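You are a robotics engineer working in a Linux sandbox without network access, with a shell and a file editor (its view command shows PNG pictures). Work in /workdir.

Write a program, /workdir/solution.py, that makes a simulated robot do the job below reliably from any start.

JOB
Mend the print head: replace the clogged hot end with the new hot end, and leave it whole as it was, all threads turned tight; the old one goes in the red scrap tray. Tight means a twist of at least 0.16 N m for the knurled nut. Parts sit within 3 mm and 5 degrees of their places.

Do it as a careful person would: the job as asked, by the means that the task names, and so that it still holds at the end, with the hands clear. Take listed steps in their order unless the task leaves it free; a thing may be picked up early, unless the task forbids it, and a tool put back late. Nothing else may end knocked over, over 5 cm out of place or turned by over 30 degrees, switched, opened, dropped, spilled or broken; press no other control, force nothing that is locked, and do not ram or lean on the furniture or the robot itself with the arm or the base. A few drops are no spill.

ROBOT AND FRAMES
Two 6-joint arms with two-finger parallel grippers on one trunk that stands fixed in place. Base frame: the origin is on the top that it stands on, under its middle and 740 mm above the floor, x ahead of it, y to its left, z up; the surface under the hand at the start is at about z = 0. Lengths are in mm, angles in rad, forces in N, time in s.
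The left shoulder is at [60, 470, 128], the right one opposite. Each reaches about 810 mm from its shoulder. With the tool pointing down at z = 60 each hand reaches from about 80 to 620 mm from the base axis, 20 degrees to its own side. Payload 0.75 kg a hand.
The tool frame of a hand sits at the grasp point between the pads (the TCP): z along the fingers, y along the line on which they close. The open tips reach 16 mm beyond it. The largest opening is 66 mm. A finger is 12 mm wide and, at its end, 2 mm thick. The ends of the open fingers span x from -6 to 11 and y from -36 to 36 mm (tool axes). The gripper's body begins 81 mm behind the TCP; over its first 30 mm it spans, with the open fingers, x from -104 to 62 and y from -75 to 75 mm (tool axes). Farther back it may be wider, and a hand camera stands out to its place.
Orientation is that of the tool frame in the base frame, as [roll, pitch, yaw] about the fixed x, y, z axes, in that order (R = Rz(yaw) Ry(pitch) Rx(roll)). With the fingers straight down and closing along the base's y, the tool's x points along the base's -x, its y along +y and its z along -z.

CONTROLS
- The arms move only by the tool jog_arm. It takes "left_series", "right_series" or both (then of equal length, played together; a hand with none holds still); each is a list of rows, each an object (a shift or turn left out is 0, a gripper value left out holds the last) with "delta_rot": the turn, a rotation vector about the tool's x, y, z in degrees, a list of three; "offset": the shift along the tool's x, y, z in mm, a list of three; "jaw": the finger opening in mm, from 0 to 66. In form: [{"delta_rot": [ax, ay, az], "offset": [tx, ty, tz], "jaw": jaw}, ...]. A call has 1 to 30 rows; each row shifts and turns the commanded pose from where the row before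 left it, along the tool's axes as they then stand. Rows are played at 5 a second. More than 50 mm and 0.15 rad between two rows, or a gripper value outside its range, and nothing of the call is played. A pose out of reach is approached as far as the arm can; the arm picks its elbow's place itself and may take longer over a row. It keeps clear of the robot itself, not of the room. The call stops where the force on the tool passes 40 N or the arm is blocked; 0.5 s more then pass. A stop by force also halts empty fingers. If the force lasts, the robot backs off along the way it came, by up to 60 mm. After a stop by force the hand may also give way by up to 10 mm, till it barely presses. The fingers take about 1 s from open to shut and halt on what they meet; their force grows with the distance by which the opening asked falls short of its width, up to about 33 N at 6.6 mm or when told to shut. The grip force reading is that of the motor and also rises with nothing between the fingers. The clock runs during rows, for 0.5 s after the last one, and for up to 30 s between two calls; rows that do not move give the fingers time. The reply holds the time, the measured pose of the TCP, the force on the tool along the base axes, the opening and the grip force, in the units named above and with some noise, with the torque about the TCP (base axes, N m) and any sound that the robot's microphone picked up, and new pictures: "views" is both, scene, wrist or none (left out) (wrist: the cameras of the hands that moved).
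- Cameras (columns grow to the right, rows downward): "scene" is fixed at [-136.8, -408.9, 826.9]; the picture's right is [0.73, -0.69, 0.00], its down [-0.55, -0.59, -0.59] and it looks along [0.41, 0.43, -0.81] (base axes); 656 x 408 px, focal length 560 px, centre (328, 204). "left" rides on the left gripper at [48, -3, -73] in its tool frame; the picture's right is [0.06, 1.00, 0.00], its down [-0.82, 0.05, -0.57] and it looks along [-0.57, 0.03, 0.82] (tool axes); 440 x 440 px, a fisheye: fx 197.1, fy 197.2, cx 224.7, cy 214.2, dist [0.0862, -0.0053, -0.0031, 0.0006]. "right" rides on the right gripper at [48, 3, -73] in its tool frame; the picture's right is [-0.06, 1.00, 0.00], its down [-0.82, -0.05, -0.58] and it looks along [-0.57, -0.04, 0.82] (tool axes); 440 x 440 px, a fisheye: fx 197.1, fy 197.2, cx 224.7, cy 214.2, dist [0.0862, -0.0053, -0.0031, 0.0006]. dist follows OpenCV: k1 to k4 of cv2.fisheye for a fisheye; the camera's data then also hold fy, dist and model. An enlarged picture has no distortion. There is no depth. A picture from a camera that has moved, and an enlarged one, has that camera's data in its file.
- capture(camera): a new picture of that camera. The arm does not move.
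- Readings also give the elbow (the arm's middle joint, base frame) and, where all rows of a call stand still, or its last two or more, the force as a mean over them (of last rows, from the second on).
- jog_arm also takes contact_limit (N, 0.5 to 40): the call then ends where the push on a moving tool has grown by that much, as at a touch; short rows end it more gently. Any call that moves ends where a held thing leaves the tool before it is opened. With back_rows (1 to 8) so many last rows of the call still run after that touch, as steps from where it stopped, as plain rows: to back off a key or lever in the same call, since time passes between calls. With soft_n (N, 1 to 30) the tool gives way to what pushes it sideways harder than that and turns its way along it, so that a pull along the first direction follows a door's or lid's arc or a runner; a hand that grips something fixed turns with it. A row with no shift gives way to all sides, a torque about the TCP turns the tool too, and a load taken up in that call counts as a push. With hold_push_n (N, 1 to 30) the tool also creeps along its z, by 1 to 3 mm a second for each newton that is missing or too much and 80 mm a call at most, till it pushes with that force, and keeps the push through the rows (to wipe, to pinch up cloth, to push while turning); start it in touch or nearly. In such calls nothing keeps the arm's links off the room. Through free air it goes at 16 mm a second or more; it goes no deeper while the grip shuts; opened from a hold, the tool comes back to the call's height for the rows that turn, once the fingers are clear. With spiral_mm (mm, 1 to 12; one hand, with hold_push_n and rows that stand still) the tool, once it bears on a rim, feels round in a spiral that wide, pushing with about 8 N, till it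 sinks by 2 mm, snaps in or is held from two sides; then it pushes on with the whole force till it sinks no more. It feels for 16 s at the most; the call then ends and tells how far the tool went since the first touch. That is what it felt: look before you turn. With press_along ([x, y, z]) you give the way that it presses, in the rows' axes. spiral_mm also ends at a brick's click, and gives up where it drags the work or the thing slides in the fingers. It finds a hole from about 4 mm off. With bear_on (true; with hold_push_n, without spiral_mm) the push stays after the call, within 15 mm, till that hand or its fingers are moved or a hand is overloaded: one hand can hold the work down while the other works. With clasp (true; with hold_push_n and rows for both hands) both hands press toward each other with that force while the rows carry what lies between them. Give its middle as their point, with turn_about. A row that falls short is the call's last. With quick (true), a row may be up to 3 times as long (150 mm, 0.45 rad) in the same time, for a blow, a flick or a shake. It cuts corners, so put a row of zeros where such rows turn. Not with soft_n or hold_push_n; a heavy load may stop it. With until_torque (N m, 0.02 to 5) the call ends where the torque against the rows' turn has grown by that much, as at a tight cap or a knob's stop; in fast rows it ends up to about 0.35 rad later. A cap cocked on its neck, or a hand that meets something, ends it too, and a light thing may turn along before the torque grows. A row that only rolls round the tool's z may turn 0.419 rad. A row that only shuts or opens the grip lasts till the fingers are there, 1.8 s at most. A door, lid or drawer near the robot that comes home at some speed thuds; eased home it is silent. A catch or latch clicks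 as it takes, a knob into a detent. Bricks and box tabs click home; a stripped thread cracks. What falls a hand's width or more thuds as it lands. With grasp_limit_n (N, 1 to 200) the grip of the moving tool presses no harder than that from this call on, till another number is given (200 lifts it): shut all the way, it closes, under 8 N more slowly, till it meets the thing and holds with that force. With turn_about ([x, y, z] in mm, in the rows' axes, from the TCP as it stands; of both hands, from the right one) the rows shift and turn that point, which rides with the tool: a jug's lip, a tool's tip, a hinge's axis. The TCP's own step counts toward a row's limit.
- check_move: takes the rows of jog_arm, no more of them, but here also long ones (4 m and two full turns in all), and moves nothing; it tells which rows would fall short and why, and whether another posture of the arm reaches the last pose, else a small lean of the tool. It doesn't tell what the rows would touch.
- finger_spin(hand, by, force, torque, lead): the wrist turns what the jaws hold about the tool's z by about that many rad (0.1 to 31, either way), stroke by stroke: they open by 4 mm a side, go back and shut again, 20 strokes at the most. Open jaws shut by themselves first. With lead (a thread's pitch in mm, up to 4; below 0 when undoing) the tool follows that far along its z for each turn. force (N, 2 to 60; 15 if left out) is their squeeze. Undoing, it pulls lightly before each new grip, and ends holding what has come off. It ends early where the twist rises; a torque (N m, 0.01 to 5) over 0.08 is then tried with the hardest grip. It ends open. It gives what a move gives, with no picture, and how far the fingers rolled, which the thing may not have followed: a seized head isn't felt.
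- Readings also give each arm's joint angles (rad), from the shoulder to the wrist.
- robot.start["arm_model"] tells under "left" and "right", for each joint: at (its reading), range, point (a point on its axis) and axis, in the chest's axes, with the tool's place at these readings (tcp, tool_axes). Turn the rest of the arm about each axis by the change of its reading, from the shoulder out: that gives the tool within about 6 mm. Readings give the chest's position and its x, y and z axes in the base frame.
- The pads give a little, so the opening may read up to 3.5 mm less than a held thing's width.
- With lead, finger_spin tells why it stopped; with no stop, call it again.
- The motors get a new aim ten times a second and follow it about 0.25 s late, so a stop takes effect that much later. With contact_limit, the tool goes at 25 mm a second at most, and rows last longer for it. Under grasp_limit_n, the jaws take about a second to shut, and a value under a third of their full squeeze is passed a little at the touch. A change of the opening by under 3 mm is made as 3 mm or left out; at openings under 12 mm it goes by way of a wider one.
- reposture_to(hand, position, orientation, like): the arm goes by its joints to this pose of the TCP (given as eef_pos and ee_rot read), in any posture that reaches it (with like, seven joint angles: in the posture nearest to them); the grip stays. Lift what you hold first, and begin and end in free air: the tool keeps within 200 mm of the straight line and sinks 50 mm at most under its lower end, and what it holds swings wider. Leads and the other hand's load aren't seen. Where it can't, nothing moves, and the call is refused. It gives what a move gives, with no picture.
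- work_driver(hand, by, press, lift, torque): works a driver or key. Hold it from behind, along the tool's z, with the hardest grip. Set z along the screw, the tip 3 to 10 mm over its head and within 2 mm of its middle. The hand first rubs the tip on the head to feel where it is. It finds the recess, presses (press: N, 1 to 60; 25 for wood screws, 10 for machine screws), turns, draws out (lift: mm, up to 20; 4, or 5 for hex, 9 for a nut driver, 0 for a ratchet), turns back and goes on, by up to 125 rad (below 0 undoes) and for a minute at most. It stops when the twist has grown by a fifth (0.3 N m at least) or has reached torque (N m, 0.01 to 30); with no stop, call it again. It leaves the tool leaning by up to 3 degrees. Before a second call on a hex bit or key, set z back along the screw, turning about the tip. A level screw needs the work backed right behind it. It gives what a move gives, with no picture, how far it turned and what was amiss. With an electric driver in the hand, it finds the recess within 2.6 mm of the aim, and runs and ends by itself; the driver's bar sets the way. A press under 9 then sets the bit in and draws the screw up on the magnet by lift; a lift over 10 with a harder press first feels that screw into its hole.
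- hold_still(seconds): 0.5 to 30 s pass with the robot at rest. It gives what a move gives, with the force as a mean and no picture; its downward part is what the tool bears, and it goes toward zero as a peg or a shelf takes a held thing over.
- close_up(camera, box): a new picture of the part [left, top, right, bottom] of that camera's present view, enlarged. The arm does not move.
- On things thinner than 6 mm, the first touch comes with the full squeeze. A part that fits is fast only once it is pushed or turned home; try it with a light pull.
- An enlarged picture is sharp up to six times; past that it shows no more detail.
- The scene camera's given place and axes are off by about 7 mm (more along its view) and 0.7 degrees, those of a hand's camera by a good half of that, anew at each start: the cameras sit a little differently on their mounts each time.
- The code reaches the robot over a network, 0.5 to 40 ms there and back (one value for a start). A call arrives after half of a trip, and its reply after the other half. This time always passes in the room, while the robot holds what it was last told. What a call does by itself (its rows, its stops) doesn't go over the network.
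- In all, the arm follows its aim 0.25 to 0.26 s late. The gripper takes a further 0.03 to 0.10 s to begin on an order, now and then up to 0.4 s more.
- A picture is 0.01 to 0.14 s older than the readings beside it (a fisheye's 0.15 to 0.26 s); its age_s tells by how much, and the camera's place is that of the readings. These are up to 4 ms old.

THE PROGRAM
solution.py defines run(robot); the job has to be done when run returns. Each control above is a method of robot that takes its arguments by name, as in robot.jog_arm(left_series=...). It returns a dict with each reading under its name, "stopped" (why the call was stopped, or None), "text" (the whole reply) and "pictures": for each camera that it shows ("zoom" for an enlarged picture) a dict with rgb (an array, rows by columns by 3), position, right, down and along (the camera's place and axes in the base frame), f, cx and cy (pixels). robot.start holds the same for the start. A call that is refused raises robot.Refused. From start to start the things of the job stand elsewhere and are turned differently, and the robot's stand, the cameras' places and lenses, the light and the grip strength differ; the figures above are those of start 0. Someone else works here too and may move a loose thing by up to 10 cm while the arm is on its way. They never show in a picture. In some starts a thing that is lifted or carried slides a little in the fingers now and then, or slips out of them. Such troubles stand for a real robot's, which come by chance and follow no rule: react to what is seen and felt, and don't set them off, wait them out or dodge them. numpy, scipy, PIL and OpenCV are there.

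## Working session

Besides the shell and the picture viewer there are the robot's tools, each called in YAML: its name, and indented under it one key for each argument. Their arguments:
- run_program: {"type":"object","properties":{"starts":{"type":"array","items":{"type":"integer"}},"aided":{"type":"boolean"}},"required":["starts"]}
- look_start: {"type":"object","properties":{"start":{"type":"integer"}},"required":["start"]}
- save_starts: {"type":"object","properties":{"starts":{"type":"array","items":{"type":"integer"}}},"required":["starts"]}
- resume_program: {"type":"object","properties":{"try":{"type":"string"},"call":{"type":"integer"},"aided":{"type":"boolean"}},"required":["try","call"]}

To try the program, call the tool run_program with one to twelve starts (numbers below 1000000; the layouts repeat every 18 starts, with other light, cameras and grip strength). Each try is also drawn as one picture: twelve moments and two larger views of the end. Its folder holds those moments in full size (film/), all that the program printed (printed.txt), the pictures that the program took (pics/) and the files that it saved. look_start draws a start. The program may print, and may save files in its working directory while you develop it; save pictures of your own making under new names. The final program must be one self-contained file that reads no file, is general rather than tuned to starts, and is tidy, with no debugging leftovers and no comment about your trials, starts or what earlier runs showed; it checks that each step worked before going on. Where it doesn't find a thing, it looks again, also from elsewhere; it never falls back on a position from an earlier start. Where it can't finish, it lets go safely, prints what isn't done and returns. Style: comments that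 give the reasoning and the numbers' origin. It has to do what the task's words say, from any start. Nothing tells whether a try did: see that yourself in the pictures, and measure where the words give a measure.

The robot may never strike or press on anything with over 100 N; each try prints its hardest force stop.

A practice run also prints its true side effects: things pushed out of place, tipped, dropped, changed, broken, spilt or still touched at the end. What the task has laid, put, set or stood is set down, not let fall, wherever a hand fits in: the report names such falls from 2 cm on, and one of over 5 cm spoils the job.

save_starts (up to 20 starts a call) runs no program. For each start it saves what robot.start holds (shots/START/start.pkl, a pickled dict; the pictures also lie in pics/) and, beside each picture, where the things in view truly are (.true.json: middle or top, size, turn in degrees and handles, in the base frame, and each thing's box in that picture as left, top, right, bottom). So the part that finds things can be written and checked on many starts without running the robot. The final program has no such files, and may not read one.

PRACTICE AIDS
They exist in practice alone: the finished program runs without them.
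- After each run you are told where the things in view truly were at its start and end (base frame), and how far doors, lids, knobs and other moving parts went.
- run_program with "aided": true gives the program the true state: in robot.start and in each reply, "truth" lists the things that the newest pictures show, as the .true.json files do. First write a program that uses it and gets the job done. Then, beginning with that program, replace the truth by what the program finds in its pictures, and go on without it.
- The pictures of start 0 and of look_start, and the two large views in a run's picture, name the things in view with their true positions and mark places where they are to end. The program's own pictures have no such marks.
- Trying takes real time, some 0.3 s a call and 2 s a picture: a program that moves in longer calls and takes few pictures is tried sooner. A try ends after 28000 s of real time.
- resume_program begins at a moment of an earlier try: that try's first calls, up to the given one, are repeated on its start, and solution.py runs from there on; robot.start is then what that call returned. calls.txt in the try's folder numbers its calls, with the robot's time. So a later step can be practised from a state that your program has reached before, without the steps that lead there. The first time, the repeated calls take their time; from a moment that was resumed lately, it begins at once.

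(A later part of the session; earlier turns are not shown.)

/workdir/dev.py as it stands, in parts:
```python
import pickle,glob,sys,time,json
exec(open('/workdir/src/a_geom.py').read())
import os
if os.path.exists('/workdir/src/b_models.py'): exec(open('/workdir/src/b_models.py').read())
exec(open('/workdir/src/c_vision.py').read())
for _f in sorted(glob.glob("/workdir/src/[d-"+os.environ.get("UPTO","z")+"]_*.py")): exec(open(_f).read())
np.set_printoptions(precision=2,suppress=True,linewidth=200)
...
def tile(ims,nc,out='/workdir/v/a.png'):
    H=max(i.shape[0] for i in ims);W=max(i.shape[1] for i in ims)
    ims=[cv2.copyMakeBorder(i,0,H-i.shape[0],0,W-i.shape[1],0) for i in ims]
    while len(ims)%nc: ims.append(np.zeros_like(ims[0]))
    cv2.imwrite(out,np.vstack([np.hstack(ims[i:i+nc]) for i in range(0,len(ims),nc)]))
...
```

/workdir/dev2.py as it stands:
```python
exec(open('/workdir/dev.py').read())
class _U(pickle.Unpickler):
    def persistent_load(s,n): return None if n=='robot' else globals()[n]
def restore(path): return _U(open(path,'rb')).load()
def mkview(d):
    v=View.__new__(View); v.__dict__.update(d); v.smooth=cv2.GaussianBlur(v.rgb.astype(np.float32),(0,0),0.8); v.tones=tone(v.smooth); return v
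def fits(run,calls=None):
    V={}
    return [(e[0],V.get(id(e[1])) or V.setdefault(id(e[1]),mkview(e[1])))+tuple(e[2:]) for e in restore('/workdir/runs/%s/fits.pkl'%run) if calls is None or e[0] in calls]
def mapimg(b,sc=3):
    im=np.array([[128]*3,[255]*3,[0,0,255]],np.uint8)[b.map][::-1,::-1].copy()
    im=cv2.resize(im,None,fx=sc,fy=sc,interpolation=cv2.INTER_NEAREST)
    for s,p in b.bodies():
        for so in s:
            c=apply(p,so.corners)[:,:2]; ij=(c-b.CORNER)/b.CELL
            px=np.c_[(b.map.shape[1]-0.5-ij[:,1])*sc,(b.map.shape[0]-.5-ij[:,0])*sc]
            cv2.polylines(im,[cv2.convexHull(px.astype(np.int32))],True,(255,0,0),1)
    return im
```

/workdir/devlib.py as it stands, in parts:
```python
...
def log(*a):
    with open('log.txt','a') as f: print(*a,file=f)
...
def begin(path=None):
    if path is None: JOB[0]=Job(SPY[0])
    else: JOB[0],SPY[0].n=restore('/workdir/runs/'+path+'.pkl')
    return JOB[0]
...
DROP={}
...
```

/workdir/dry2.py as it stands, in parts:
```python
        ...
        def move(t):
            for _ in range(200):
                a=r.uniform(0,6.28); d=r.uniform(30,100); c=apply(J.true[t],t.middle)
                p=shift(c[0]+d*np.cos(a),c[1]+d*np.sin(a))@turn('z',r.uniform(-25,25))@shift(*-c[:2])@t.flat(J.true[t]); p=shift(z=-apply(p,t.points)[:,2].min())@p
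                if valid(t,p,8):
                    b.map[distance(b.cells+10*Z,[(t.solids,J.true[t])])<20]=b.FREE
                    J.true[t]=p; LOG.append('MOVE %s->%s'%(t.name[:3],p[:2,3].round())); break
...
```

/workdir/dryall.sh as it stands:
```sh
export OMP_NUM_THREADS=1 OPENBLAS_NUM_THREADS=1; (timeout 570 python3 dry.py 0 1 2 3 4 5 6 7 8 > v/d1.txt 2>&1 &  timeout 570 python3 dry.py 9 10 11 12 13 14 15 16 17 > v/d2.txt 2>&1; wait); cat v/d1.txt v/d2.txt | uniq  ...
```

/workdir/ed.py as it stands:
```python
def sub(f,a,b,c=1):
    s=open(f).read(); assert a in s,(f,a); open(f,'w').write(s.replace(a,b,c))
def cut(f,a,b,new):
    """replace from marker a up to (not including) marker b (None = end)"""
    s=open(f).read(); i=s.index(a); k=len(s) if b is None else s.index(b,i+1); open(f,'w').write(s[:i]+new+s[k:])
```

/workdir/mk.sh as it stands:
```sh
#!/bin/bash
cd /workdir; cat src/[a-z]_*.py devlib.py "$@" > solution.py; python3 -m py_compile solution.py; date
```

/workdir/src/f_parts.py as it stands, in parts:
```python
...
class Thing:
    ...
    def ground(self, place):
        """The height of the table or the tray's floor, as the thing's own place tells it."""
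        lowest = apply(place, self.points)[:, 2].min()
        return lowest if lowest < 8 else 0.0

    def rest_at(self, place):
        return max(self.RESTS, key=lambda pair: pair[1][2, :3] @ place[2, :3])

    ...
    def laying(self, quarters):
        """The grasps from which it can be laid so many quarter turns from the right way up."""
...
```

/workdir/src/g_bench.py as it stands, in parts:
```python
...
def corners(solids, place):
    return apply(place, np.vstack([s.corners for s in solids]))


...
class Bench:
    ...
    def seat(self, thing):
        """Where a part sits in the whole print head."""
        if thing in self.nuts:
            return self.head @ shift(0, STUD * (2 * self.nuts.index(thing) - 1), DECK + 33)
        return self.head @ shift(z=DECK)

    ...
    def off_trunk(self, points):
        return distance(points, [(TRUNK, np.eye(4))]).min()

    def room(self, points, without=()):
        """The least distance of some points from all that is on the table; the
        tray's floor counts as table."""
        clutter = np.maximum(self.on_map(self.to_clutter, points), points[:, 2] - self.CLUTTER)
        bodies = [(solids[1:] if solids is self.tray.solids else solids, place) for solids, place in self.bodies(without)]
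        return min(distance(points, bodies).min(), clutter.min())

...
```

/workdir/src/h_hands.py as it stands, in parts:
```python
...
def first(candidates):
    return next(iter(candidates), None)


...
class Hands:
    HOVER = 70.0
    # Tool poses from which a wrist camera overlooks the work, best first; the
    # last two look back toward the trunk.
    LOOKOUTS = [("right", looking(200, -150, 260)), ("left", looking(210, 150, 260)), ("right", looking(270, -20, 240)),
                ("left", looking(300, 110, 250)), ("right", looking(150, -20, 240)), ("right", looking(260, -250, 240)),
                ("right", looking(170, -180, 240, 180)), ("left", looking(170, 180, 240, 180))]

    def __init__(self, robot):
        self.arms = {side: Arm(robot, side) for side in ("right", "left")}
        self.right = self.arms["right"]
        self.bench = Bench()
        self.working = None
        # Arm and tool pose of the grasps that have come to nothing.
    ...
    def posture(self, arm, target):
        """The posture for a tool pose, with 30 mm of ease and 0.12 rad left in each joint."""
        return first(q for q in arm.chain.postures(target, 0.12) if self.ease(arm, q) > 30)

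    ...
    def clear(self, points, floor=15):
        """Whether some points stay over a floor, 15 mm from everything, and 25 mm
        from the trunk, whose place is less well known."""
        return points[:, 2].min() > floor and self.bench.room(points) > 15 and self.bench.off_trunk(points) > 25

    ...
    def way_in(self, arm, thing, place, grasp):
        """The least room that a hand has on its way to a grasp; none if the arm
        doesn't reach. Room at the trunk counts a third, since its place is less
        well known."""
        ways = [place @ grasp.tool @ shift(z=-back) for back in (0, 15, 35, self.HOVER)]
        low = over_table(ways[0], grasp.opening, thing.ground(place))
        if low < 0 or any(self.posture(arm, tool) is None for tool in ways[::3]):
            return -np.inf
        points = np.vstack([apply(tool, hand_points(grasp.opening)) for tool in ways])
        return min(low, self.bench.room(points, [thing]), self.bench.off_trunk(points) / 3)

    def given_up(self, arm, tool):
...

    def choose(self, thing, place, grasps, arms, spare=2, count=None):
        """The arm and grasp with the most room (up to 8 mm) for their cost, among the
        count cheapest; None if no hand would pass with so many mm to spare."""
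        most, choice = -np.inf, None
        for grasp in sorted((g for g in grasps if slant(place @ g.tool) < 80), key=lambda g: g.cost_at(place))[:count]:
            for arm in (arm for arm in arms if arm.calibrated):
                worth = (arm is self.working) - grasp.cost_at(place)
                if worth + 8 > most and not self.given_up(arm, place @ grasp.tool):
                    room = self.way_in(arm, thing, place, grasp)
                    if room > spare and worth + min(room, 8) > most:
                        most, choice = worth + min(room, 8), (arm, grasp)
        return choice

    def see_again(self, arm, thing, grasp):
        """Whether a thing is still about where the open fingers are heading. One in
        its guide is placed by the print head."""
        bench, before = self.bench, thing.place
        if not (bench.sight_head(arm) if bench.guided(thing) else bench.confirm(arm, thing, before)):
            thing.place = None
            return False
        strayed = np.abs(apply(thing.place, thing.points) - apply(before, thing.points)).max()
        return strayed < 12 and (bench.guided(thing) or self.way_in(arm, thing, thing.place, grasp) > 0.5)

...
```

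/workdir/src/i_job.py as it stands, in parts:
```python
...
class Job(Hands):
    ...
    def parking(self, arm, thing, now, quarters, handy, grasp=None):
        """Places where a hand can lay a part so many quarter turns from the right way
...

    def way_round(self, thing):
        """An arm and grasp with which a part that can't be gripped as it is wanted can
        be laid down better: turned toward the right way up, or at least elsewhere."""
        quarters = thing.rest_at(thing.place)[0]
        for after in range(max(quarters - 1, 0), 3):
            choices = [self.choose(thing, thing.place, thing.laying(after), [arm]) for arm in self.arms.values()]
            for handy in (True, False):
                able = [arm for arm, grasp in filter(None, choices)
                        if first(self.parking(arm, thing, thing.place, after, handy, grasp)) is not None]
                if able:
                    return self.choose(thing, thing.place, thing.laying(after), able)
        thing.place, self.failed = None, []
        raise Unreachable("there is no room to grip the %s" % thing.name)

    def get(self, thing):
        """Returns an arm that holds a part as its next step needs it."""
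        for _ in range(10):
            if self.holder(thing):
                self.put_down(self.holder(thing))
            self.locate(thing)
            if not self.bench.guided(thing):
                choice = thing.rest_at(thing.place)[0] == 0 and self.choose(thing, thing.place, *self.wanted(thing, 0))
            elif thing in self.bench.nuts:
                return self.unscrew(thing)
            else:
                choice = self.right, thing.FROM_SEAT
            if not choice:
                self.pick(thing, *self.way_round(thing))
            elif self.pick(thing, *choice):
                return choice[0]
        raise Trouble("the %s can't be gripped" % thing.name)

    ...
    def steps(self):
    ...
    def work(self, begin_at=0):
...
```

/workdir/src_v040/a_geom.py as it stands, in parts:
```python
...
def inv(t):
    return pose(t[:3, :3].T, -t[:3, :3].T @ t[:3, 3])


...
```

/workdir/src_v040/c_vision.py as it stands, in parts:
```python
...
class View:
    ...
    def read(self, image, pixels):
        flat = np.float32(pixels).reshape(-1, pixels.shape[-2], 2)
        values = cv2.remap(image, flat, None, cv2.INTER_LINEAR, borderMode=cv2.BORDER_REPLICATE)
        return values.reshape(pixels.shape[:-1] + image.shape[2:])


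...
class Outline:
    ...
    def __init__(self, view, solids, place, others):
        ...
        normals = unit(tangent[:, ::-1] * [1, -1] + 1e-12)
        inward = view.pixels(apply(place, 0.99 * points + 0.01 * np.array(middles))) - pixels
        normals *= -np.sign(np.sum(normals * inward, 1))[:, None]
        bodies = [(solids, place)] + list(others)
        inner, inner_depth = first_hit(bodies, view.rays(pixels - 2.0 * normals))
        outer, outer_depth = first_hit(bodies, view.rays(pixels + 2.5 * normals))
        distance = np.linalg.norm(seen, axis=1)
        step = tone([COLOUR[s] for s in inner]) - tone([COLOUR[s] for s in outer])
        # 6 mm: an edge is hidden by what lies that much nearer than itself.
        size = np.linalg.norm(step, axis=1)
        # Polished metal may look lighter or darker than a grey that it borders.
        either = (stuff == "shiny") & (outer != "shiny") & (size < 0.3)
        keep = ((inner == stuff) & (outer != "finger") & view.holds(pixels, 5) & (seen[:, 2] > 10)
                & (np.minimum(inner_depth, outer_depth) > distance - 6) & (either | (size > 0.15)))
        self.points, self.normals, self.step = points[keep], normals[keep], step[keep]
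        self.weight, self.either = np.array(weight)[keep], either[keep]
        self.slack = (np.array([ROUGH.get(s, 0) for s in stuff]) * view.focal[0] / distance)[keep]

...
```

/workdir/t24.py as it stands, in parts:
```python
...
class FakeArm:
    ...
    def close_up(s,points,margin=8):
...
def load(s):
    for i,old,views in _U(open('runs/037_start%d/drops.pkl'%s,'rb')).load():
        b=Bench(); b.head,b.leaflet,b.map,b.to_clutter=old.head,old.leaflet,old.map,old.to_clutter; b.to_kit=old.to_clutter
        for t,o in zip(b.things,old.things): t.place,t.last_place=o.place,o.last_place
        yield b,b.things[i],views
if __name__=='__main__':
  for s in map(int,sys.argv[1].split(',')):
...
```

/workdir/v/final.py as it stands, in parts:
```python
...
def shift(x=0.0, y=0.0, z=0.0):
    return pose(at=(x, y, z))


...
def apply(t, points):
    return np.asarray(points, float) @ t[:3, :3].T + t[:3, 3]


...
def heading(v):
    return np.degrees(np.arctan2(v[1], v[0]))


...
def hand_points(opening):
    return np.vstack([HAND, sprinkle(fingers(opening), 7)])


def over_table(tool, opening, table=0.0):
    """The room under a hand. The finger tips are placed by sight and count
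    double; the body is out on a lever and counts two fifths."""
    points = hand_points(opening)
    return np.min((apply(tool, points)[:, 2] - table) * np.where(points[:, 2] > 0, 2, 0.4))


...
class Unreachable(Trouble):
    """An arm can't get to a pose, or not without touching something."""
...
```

View /workdir/v/a.png

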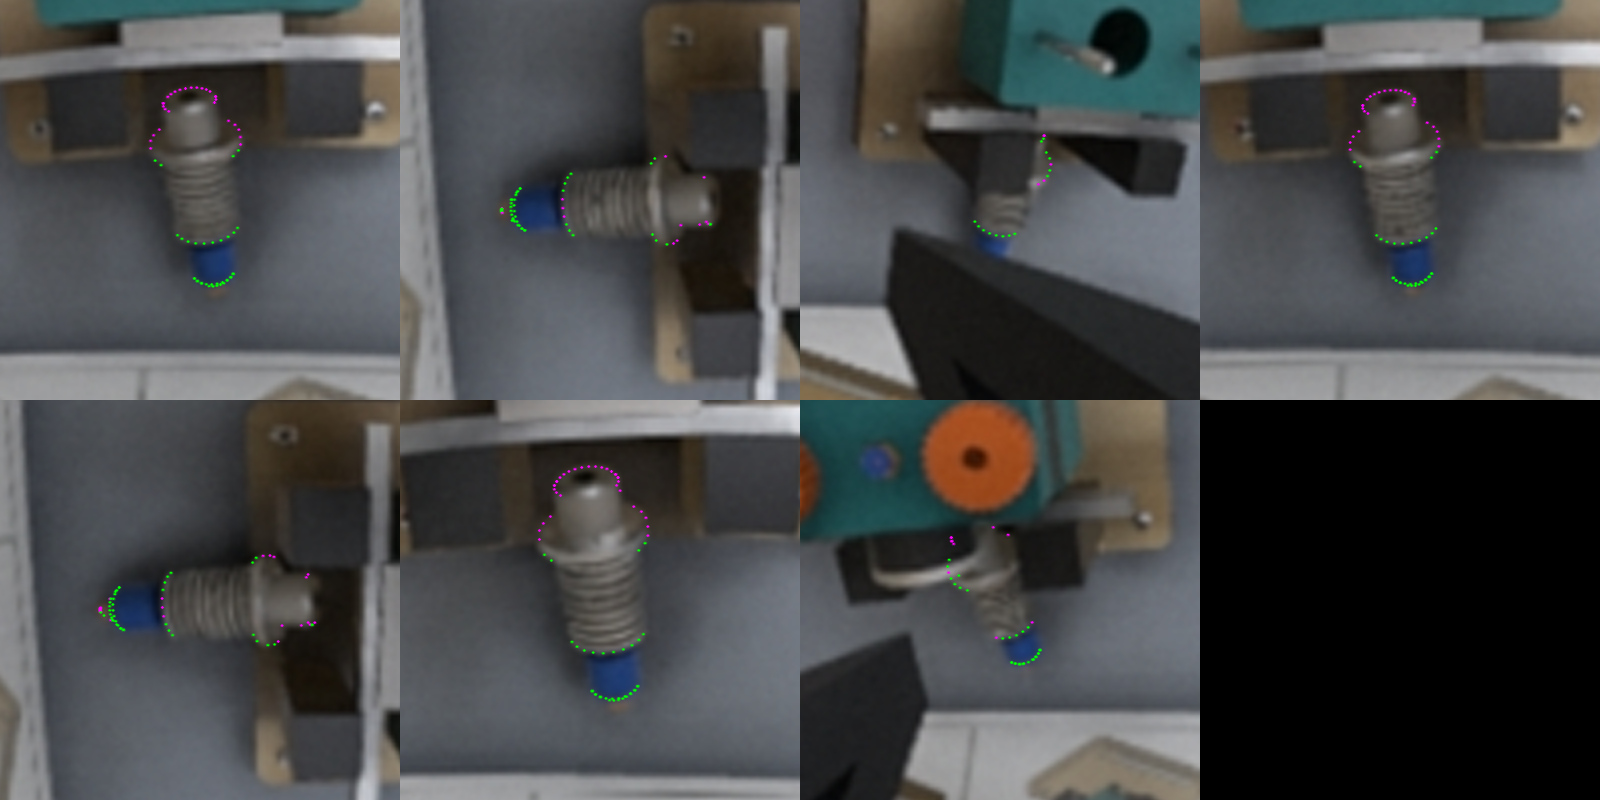

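```bash
cd /workdir && cat > /tmp/p.py <<'E'
from ed import *
sub('src/c_vision.py','''        # 6 mm: an edge is hidden by what lies that much nearer than itself.
        size = np.linalg.norm(step, axis=1)
''','''        size = np.linalg.norm(step, axis=1)
        # An edge is hidden by what lies 6 mm nearer than itself. Inside it, a
        # round body bulges out toward the camera by up to 8 pixels more.
        in_sight = np.minimum(inner_depth + 8 * distance / view.focal[0], outer_depth) > distance - 6
''')
sub('src/c_vision.py','''                & (np.minimum(inner_depth, outer_depth) > distance - 6) & (either''','''                & in_sight & (either''')
s=open('dev.py').read()
s=s.replace("exec(open('/workdir/src/a_geom.py').read())\nimport os","import os\nSRC='/workdir/'+os.environ.get('SRC','src')\nexec(open('/workdir/src/a_geom.py').read())").replace("open('/workdir/src/b_models.py')","open(SRC+'/b_models.py')").replace("open('/workdir/src/c_vision.py')","open(SRC+'/c_vision.py')").replace('glob.glob("/workdir/src/[d-"','glob.glob(SRC+"/[d-"')
open('dev.py','w').write(s)
E
python3 /tmp/p.py; export OMP_NUM_THREADS=1;  python3 t38.py 257 261 285 297 301 306 21 | cut -c1-150
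(SRC=src_v040 nohup python3 t24.py 18,20,22,24,27,29,31,35 > v/t24_old.txt 2>&1 &) ; (nohup python3 t24.py 18,20,22,24,27,29,31,35 > v/t24_new.txt 2>&1 &)
```

```text
257 true-fit share 0.62 worth 5.4 True
  lead [228. 141.] ['0.53/3.4 t61 az-172 1', '0.64/3.3 t57 az152 1', '0.36/-0.5 t84 az18 1', '0.38/-0.6 t83 az31 1']
261 true-fit share 0.69 worth 5.8 True
  lead [206. 128.] ['0.73/6.6 t59 az-173 1', '0.55/2.9 t58 az-156 1', '0.58/2.8 t82 az-179 1', '0.58/2.3 t84 az-156 1']
285 true-fit share 0.80 worth 2.5 True
  lead [314. 176.] ['0.68/1.9 t69 az-179 1', '0.28/-1.3 t84 az103 1', '0.18/-1.6 t64 az135 0', '0.00/-2.1 t84 az-120 1']
297 true-fit share 0.62 worth 5.3 True
  lead [227. 142.] ['0.55/2.4 t58 az-153 1', '0.56/1.8 t56 az152 1', '0.40/-0.1 t84 az18 1', '0.39/-0.6 t83 az30 1']
301 true-fit share 0.67 worth 5.7 True
  lead [204. 127.] ['0.73/6.6 t59 az-172 1', '0.57/2.7 t82 az-179 1', '0.56/2.5 t58 az-154 1', '0.49/0.8 t85 az16 1']
306 true-fit share 0.55 worth 4.3 True
  lead [224. 150.] ['0.56/4.8 t66 az-176 1', '0.66/3.4 t50 az147 1', '0.42/-0.4 t83 az15 1', '0.43/-0.9 t84 az-138 1']
21 true-fit share 0.83 worth 5.3 True
  lead [180. 183.] ['0.77/5.1 t66 az-179 1', '0.62/3.5 t68 az-170 1', '0.65/2.7 t83 az150 1', '0.49/1.2 t83 az180 1']
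  lead [142. 137.] ['0.79/1.7 t84 az-105 0', '0.56/1.5 t97 az-121 1', '0.74/1.1 t83 az15 1', '0.53/0.7 t101 az-135 1']
```

View /workdir/v/a.png

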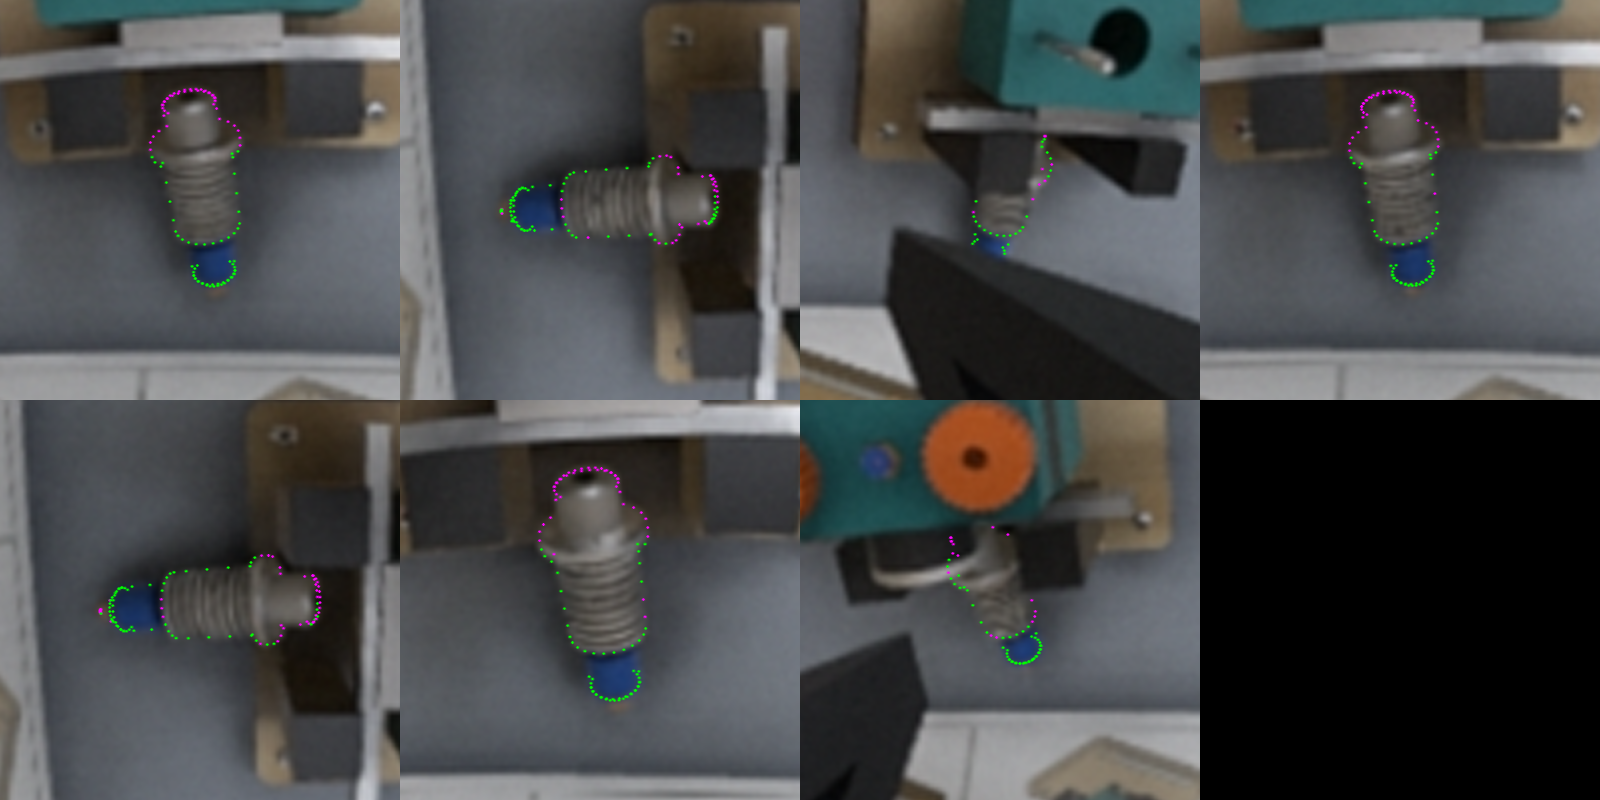

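```bash
cd /workdir && pkill -f t24.py; cat > /tmp/p.py <<'E'
from ed import *
sub('src/c_vision.py','''        # Polished metal may look lighter or darker than a grey that it borders.
        either = (stuff == "shiny") & (outer != "shiny") & (size < 0.3)''','''        # Polished metal may look lighter or darker than a grey or the wood that it borders.
        either = (stuff == "shiny") & (outer != "shiny") & (size < 0.5)''')
E
python3 /tmp/p.py; export OMP_NUM_THREADS=1; (SRC=src_v040 nohup python3 t24.py 18,20,22,24,27,29,31,35 > v/t24_old.txt 2>&1 &) ;  timeout 560 python3 t37.py 042_start106 ck_s5 250 318; timeout 100 python3 t37.py 042_start106 ck_s1 0 24; (nohup python3 t24.py 18,20,22,24,27,29,31,35 > v/t24_new.txt 2>&1 &)
```

```text
253 measure 0.81 [56. -8. 12.] tilt 84 az -171 -> [59. -4. 25.] tilt 69 az -176 10s
257 spot False [0.55] False far 2 6s
261 spot True [0.92] [59. -3. 24.] tilt 69 az -176 far 0 3s
265 spot True [0.89] [56. -5. 32.] tilt 67 az -176 far 0 6s
273 spot True [0.86] [60. -4. 23.] tilt 69 az -176 far 0 4s
278 spot True [0.9] [59. -5. 22.] tilt 69 az -175 far 0 3s
285 spot False [0.19] False far 2 5s
297 spot False [0.56] False far 2 6s
301 spot True [0.93] [59. -3. 23.] tilt 69 az -176 far 0 3s
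306 spot True [0.66] [59. -4. 27.] tilt 66 az -176 far 2 6s
310 spot True [0.93] [59. -3. 24.] tilt 69 az -176 far 0 3s
7 spot True [0.94] [59. -5. 24.] tilt 67 az -176 far 0 7s
21 spot True [0.85] [60. -5. 23.] tilt 68 az -176 far 0 7s
```

```bash
cd /workdir && sleep 570; wc -l v/t24_*.txt
```

```text
  16 v/t24_new.txt
  36 v/t24_old.txt
  52 total
```

```bash
cd /workdir && cat > /tmp/p.py <<'E'
from ed import *
sub('src/h_hands.py','''        """The least room that a hand has on its way to a grasp; none if the arm
        doesn't reach. Room at the trunk counts a third, since its place is less
        well known."""
        ways = [place @ grasp.tool @ shift(z=-back) for back in (0, 15, 35, self.HOVER)]
        low = over_table(ways[0], grasp.opening, thing.ground(place))
        if low < 0 or any(self.posture(arm, tool) is None for tool in ways[::3]):
            return -np.inf
        points = np.vstack([apply(tool, hand_points(grasp.opening)) for tool in ways])
        return min(low, self.bench.room(points, [thing]), self.bench.off_trunk(points) / 3)
''','''        """The least room that a hand has on its way to a grasp; none at all if the arm
        doesn't reach, or would touch the table or the trunk. Room at the trunk
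        counts a third, since its place is less well known."""
        ways = [place @ grasp.tool @ shift(z=-back) for back in (0, 15, 35, self.HOVER)]
        low = over_table(ways[0], grasp.opening, thing.ground(place))
        if low < 0.5 or any(self.posture(arm, tool) is None for tool in ways[::3]):
            return -np.inf
        points = np.vstack([apply(tool, hand_points(grasp.opening)) for tool in ways])
        trunk = self.bench.off_trunk(points) / 3
        return min(low, self.bench.room(points, [thing]), trunk) if trunk > 0.5 else -np.inf
''')
sub('src/h_hands.py','''    def see_again(self, arm, thing, grasp):
        """Whether a thing is still about where the open fingers are heading. One in
        its guide is placed by the print head."""
        bench, before = self.bench, thing.place
''','''    def see_again(self, arm, thing, grasp):
        """Whether a thing is still about where the open fingers are heading, and
        they have the room that was planned. One in its guide is placed by the print head."""
        bench, before = self.bench, thing.place
        needed = np.clip(self.way_in(arm, thing, before, grasp) - 1.5, self.SQUEEZE - 1, 0.5)
''')
sub('src/h_hands.py','self.way_in(arm, thing, thing.place, grasp) > 0.5)','self.way_in(arm, thing, thing.place, grasp) > needed)')
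sub('src/h_hands.py','''    HOVER = 70.0
''','''    HOVER = 70.0
    # The room (mm) that a hand is to have on its way to a grasp. In a nook it may
    # brush past things: its model is generous, and a touch ends the move.
    SPARE, SQUEEZE = 2.0, -2.0
''')
sub('src/h_hands.py','spare=2, count','spare=SPARE, count')
cut('src/i_job.py','    def way_round','    def get(self','''    def way_round(self, thing):
        """An arm and grasp with which a part that can't be gripped as it is wanted can
        be laid down better: turned toward the right way up, or at least elsewhere."""
        quarters = thing.rest_at(thing.place)[0]
        for spare, after in itertools.product((self.SPARE, 0, self.SQUEEZE), range(max(quarters - 1, 0), 3)):
            choices = [self.choose(thing, thing.place, thing.laying(after), [arm], spare) for arm in self.arms.values()]
            for handy in (True, False):
                able = [arm for arm, grasp in filter(None, choices)
                        if first(self.parking(arm, thing, thing.place, after, handy, grasp)) is not None]
                if able:
                    return self.choose(thing, thing.place, thing.laying(after), able, spare)
        thing.place, self.failed = None, []
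        raise Unreachable("there is no room to grip the %s" % thing.name)

''')
E
python3 /tmp/p.py; sleep 500; wc -l v/t24_*.txt; pgrep -f t24.py
```

```text
  39 v/t24_new.txt
  39 v/t24_old.txt
  78 total
```

```bash
cd /workdir && paste -d'\n' v/t24_old.txt v/t24_new.txt | sed 's/ [0-9]*s\( |\|$\)/\1/g' | awk '{a=$0; getline b; na=gsub(/NO/,"NO",a); nb=gsub(/NO/,"NO",b); ta+=na; tb+=nb; x=a; y=b; gsub(/[01]\.[0-9]+/,"",x); gsub(/[01]\.[0-9]+/,"",y); if (na!=nb || a ~ /e[0-9][0-9]|e[6-9]/ || b ~ /e[0-9][0-9]|e[6-9]/) print a"\n"b} END{print ta,tb}' | cut -c1-170; export OMP_NUM_THREADS=1; (timeout 550 python3 dry2.py 7 9 20 > v/d1.txt 2>&1 & timeout 550 python3 dry2.py 19 30 34 51 > v/d2.txt 2>&1; wait); cat v/d1.txt v/d2.txt | cut -c1-330
```

```text
18 2 extrude 0.85 e9 t0/0 | 0.87 e10 t1/0 | 0.97 e9 t0/0 | 0.95 e9 t0/0
18 2 extrude 0.85 e9 t0/0 | 0.82 e10 t1/0 | 0.96 e9 t0/0 | 0.95 e9 t0/0
18 4 new hot G e148 t0/84 | NO(1)  | NO(1) 0.29 | NO(1) 
18 4 new hot G e148 t0/84 | NO(1)  | NO(1) 0.24 | NO(1) 
20 0 knurled 0.88 e6 t0/0 | 1.00 e7 t0/0 | 0.84 e9 t90/0 | 0.97 e7 t0/0
20 0 knurled 0.89 e6 t0/0 | 1.00 e7 t0/0 | 0.89 e7 t0/0 | 0.98 e7 t0/0
20 1 knurled G e5 t0/0 | 1.00 e8 t0/0 | 0.90 e5 t0/0 | 0.99 e7 t0/0
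20 1 knurled G e2 t0/0 | 0.86 e6 t0/0 | 0.89 e5 t0/0 | 0.99 e7 t0/0
20 2 extrude 0.82 e7 t0/0 | 0.88 e6 t0/0 | NO(1) 0.17 0.00 | NO(1) 0.36 0.28 0.16
20 2 extrude 0.83 e7 t0/0 | 0.89 e7 t0/0 | NO(1) 0.00 0.00 | NO(1) 0.23 0.33
20 3 clogged 0.77 e7 t85/84 | 0.79 e7 t85/84 | NO(1) 0.10 0.17 0.00 | 0.76 e8 t84/84
20 3 clogged 0.76 e7 t85/84 | 0.73 e9 t84/84 | NO(1) 0.44 0.00 0.15 | 0.74 e8 t85/84
20 4 new hot 0.82 e12 t84/84 | NO(1) 0.17 | 0.84 e9 t84/84 | NO(1) 0.38
20 4 new hot 0.79 e12 t84/84 | NO(1) 0.12 | 0.84 e9 t84/84 | NO(1) 0.39
24 1 knurled 0.95 e1 t0/0 | 0.00 1.00 e7 t0/0 | 0.95 e1 t0/0
24 1 knurled 0.96 e1 t0/0 | 0.00 1.00 e7 t0/0 | 0.95 e1 t0/0
24 4 new hot G e175 t0/84 | 0.87 e9 t84/84 | 0.88 e10 t85/84
24 4 new hot G e175 t0/84 | 0.86 e9 t84/84 | 0.88 e10 t85/84
27 1 knurled 0.99 e2 t180/180 | NO(2) 0.00 | NO(2) 0.83 | NO(2) 0.00
27 1 knurled 0.82 e1 t90/90 | 0.92 e3 t180/180 | 0.69 e1 t180/180 | NO(2) 0.00
27 4 new hot NO(1) 0.34 | 0.80 e3 t84/84 | NO(1)  | NO(1) 
27 4 new hot 0.88 e5 t84/84 | 0.79 e3 t84/84 | NO(1)  | NO(1) 
29 2 extrude 0.83 e5 t180/173 | 0.87 e4 t172/173 | 0.94 e4 t172/173 | NO(1) 0.59 0.00
29 2 extrude 0.83 e5 t180/173 | 0.85 e4 t172/173 | 0.90 e4 t172/173 | 0.75 e4 t173/173
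31 0 knurled 0.77 e7 t90/90 | 0.65 e7 t90/90 | 0.82 e7 t90/90 | 0.81 e7 t90/90
31 0 knurled 0.66 e6 t90/90 | 0.65 e7 t90/90 | 0.80 e8 t0/90 | 0.81 e7 t90/90
31 4 new hot 0.85 e8 t84/84 | NO(1)  | 0.81 e9 t84/84 | NO(1) 
31 4 new hot 0.86 e8 t84/84 | NO(1)  | 0.81 e9 t84/84 | NO(1) 
60 56
7 OK 85s r:k0 r:k0 [DROP knu q0 [ 88. -51.]] [the knurled nut~] r:k10 r:kS0 r:eS0 r:cS74 l:nS10 r:eS0 r:kS0 r:kS0 {(2, 'trunk'): 1.8, (2, 'extruder'): 1.0, (4, 'head'): 1.3}
9 OK 53s r:k0 r:k0 r:eS0 [DROP ext q2 [ 170. -148.]] [the extruder~] r:e50 r:e50 r:eS0 r:cS74 r:n13 r:nS10 r:eS0 r:kS0 r:kS0 {(3, 'scrap tray'): -1.8, (3, 'head'): 2.0}
20 OK 41s r:k0 r:k0 r:eS0 [DROP ext q1 [ 338. -239.]] [the extruder~] r:e0 r:e50 r:eS0 r:cS74 l:n2 l:nS10 r:eS0 r:kS0 r:kS0 {}
19 OK 68s r:k0 r:k0 [DROP knu q1 [279. -80.]] [the knurled nut~] r:k0 r:k40 r:kS0 r:eS0 r:cS74 l:n14 l:nS10 r:eS0 r:kS0 r:kS0 {(2, 'head'): -1.0, (2, 'leaf'): -1.1, (2, 'extruder'): -0.9}
30 OK 84s r:k0 [DROP knu q0 [331. -99.]] [the knurled nut~] r:k20 r:kS0 r:k0 r:eS0 r:cS74 r:n6 r:nS10 r:eS0 r:kS0 r:kS0 {(1, 'head'): 0.4, (1, 'extruder'): 1.6}
34 OK 89s r:k0 r:k0 r:eS0 r:cS74 [DROP clo q0 [ 211. -125.]] [the clogged hot end~] r:c2 r:c2 l:n2 l:nS10 r:eS0 r:kS0 r:kS0 {(4, 'scrap tray'): -1.8, (4, 'head'): -0.6}
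51 FAIL 32s [MOVE scr->[ 166. -209.]] r:k0 r:k0 r:eS0 r:cS74 [there is no free place for the clogged hot end] [no hand gets into the scrap tray] [FAILED put the clogged hot end in the tray] {}
```

```bash
cd /workdir && cat > t39.py <<'E'
exec(open('t24.py').read().replace("__name__=='__main__'","False"))
ims=[]
for s,k in ((18,4),(24,4)):
    b,t,views=list(load(s))[k]; side,cam,way,vd,zs,T=views[0]
    v=mkview(vd); arm=FakeArm(cam,way,v,[mkview(z[2]) for z in zs]); z=arm.close_up(corners(t.solids,inv(cam)@b.seat(t)),30); ims.append(z.rgb[...,::-1])
tile(ims,2)
E
python3 t39.py
```

```text
(no output)
```

View /workdir/v/a.png

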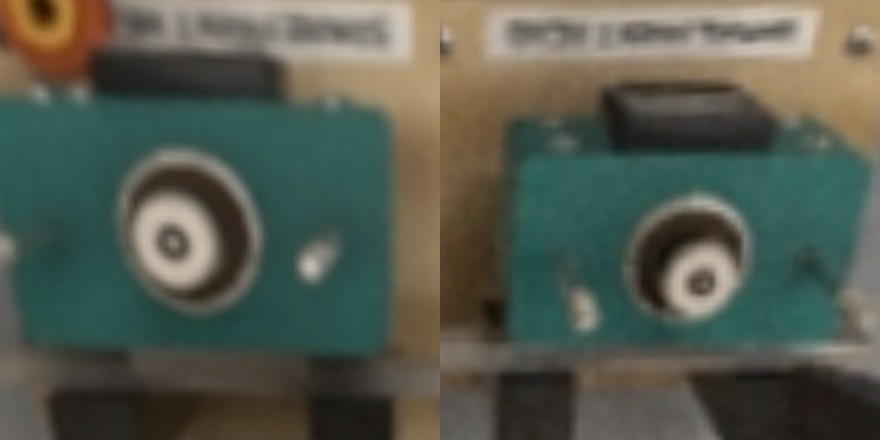

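```bash
cd /workdir && cat e39.py; for r in "031_start10 193" "033_start1 246" "036_start3 263"; do set -- $r; grep -B3 "STOP $2" runs/$1/log.txt | cut -c1-110; done; grep -B3 "Traceback" runs/023_start6/log.txt | cut -c1-110
```

```text
def run2(robot):
    j=begin(); b=j.bench; rng=np.random.default_rng(int(abs(robot.start['left_eef_pos'][0]*10))); steps=j.steps
    def wrap(k,step):
        def f():
            t,lo,hi={1:(b.nuts[0],2,12),2:(b.nuts[1],1,9),3:(b.extruder,6,15),4:(b.old,8,20),5:(b.new,5,30),6:(b.extruder,3,22),7:(b.nuts[0],3,20),8:(b.nuts[1],3,20)}.get(k,(None,0,0))
            if k in plan: plan.remove(k); DROP[t]=int(rng.integers(lo,hi))
            step(); DROP.clear()
        return f
    plan=[int(rng.integers(1,3)),int(rng.choice([3,6])),int(rng.choice([4,5])),int(rng.integers(7,9))]; log('PLAN',plan)
    S=[(n,wrap(k,s)) for k,(n,s) in enumerate(steps())]; Job.steps=lambda s:S
    j.work()
  190 touch-go True miss [ 0.9  0.3 -0.1 -0.3  0.  -0.2] F [0.  1.1 1.9]
  191 take right extruder w55.3 cost 0.0 at [182. -41.  76.]
  192 touch-go True miss [ 0.3 -0.4 -4.8 -0.1  0.2 -0.2] F [-0.4  0.7 -5.4]
   STOP 193 stopped in row 6 (right hand): the held thing left the tool; the commanded pose is now the measure
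  241 touch-go True miss [-0.7 -0.3 -1.4  0.   0.   0.2] F [-0.1  0.2  2.9]
  245 take left new hot end w13.7 cost 4.0 at [228.  37.  13.]
   MOVED 246 new hot end [260.0, 48.0, 12.0] 127.0 [262.0, 54.0, 12.0] 136.0
   STOP 246 stopped in row 5 (left hand): the held thing left the tool; the commanded pose is now the measured
  253 measure extruder 0.94 n227 [-0.7 -0.  -1.   0.1  0.3  0. ]
  257 touch-go True miss [ 0.2  1.3 -3.3 -0.3  0.1  0.2] F [0.9 2.7 2.7]
  262 take right extruder w55.2 cost 0.0 at [128. -58.  -1.]
   STOP 263 stopped in row 5 (right hand): the held thing left the tool; the commanded pose is now the measure
back 480 q6 -15.8 T 0.186 w 20.5 33.3 {'centre': [241.0, -118.0, 116.0], 'yaw': 120.0, 'tilt': 0, 'foot_top_z'
back 482 q6 -19.4 T 0.256 w 20.2 32.8 {'centre': [241.0, -118.0, 116.0], 'yaw': 121.0, 'tilt': 0, 'foot_top_z'
back 484 q6 -23.8 T 0.213 w 20.0 33.4 {'centre': [241.0, -118.0, 116.0], 'yaw': 124.0, 'tilt': 0, 'foot_top_z'
Traceback (most recent call last):
```

```bash
cd /workdir && cat > e43.py <<'E'
def run2(robot):
    j=begin(); b=j.bench; rng=np.random.default_rng(int(abs(robot.start['left_eef_pos'][0]*10))); steps=j.steps
    def wrap(k,step):
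        def f():
            t,lo,hi={1:(b.nuts[0],2,8),2:(b.nuts[1],2,8),3:(b.extruder,7,14),4:(b.old,9,16),5:(b.new,3,9),6:(b.extruder,3,9),7:(b.nuts[0],3,9),8:(b.nuts[1],3,9)}.get(k,(None,0,0))
            if k in plan: plan.remove(k); DROP[t]=int(rng.integers(lo,hi))
            step(); DROP.clear()
        return f
    plan=[int(rng.integers(1,3)),3,4,int(rng.integers(5,9))]; log('PLAN',plan)
    S=[(n,wrap(k,s)) for k,(n,s) in enumerate(steps())]; Job.steps=lambda s:S
    j.work()
E
bash dryall.sh 60 | grep -vc OK; ./mk.sh e43.py
```

```text
0
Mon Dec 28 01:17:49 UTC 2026
```

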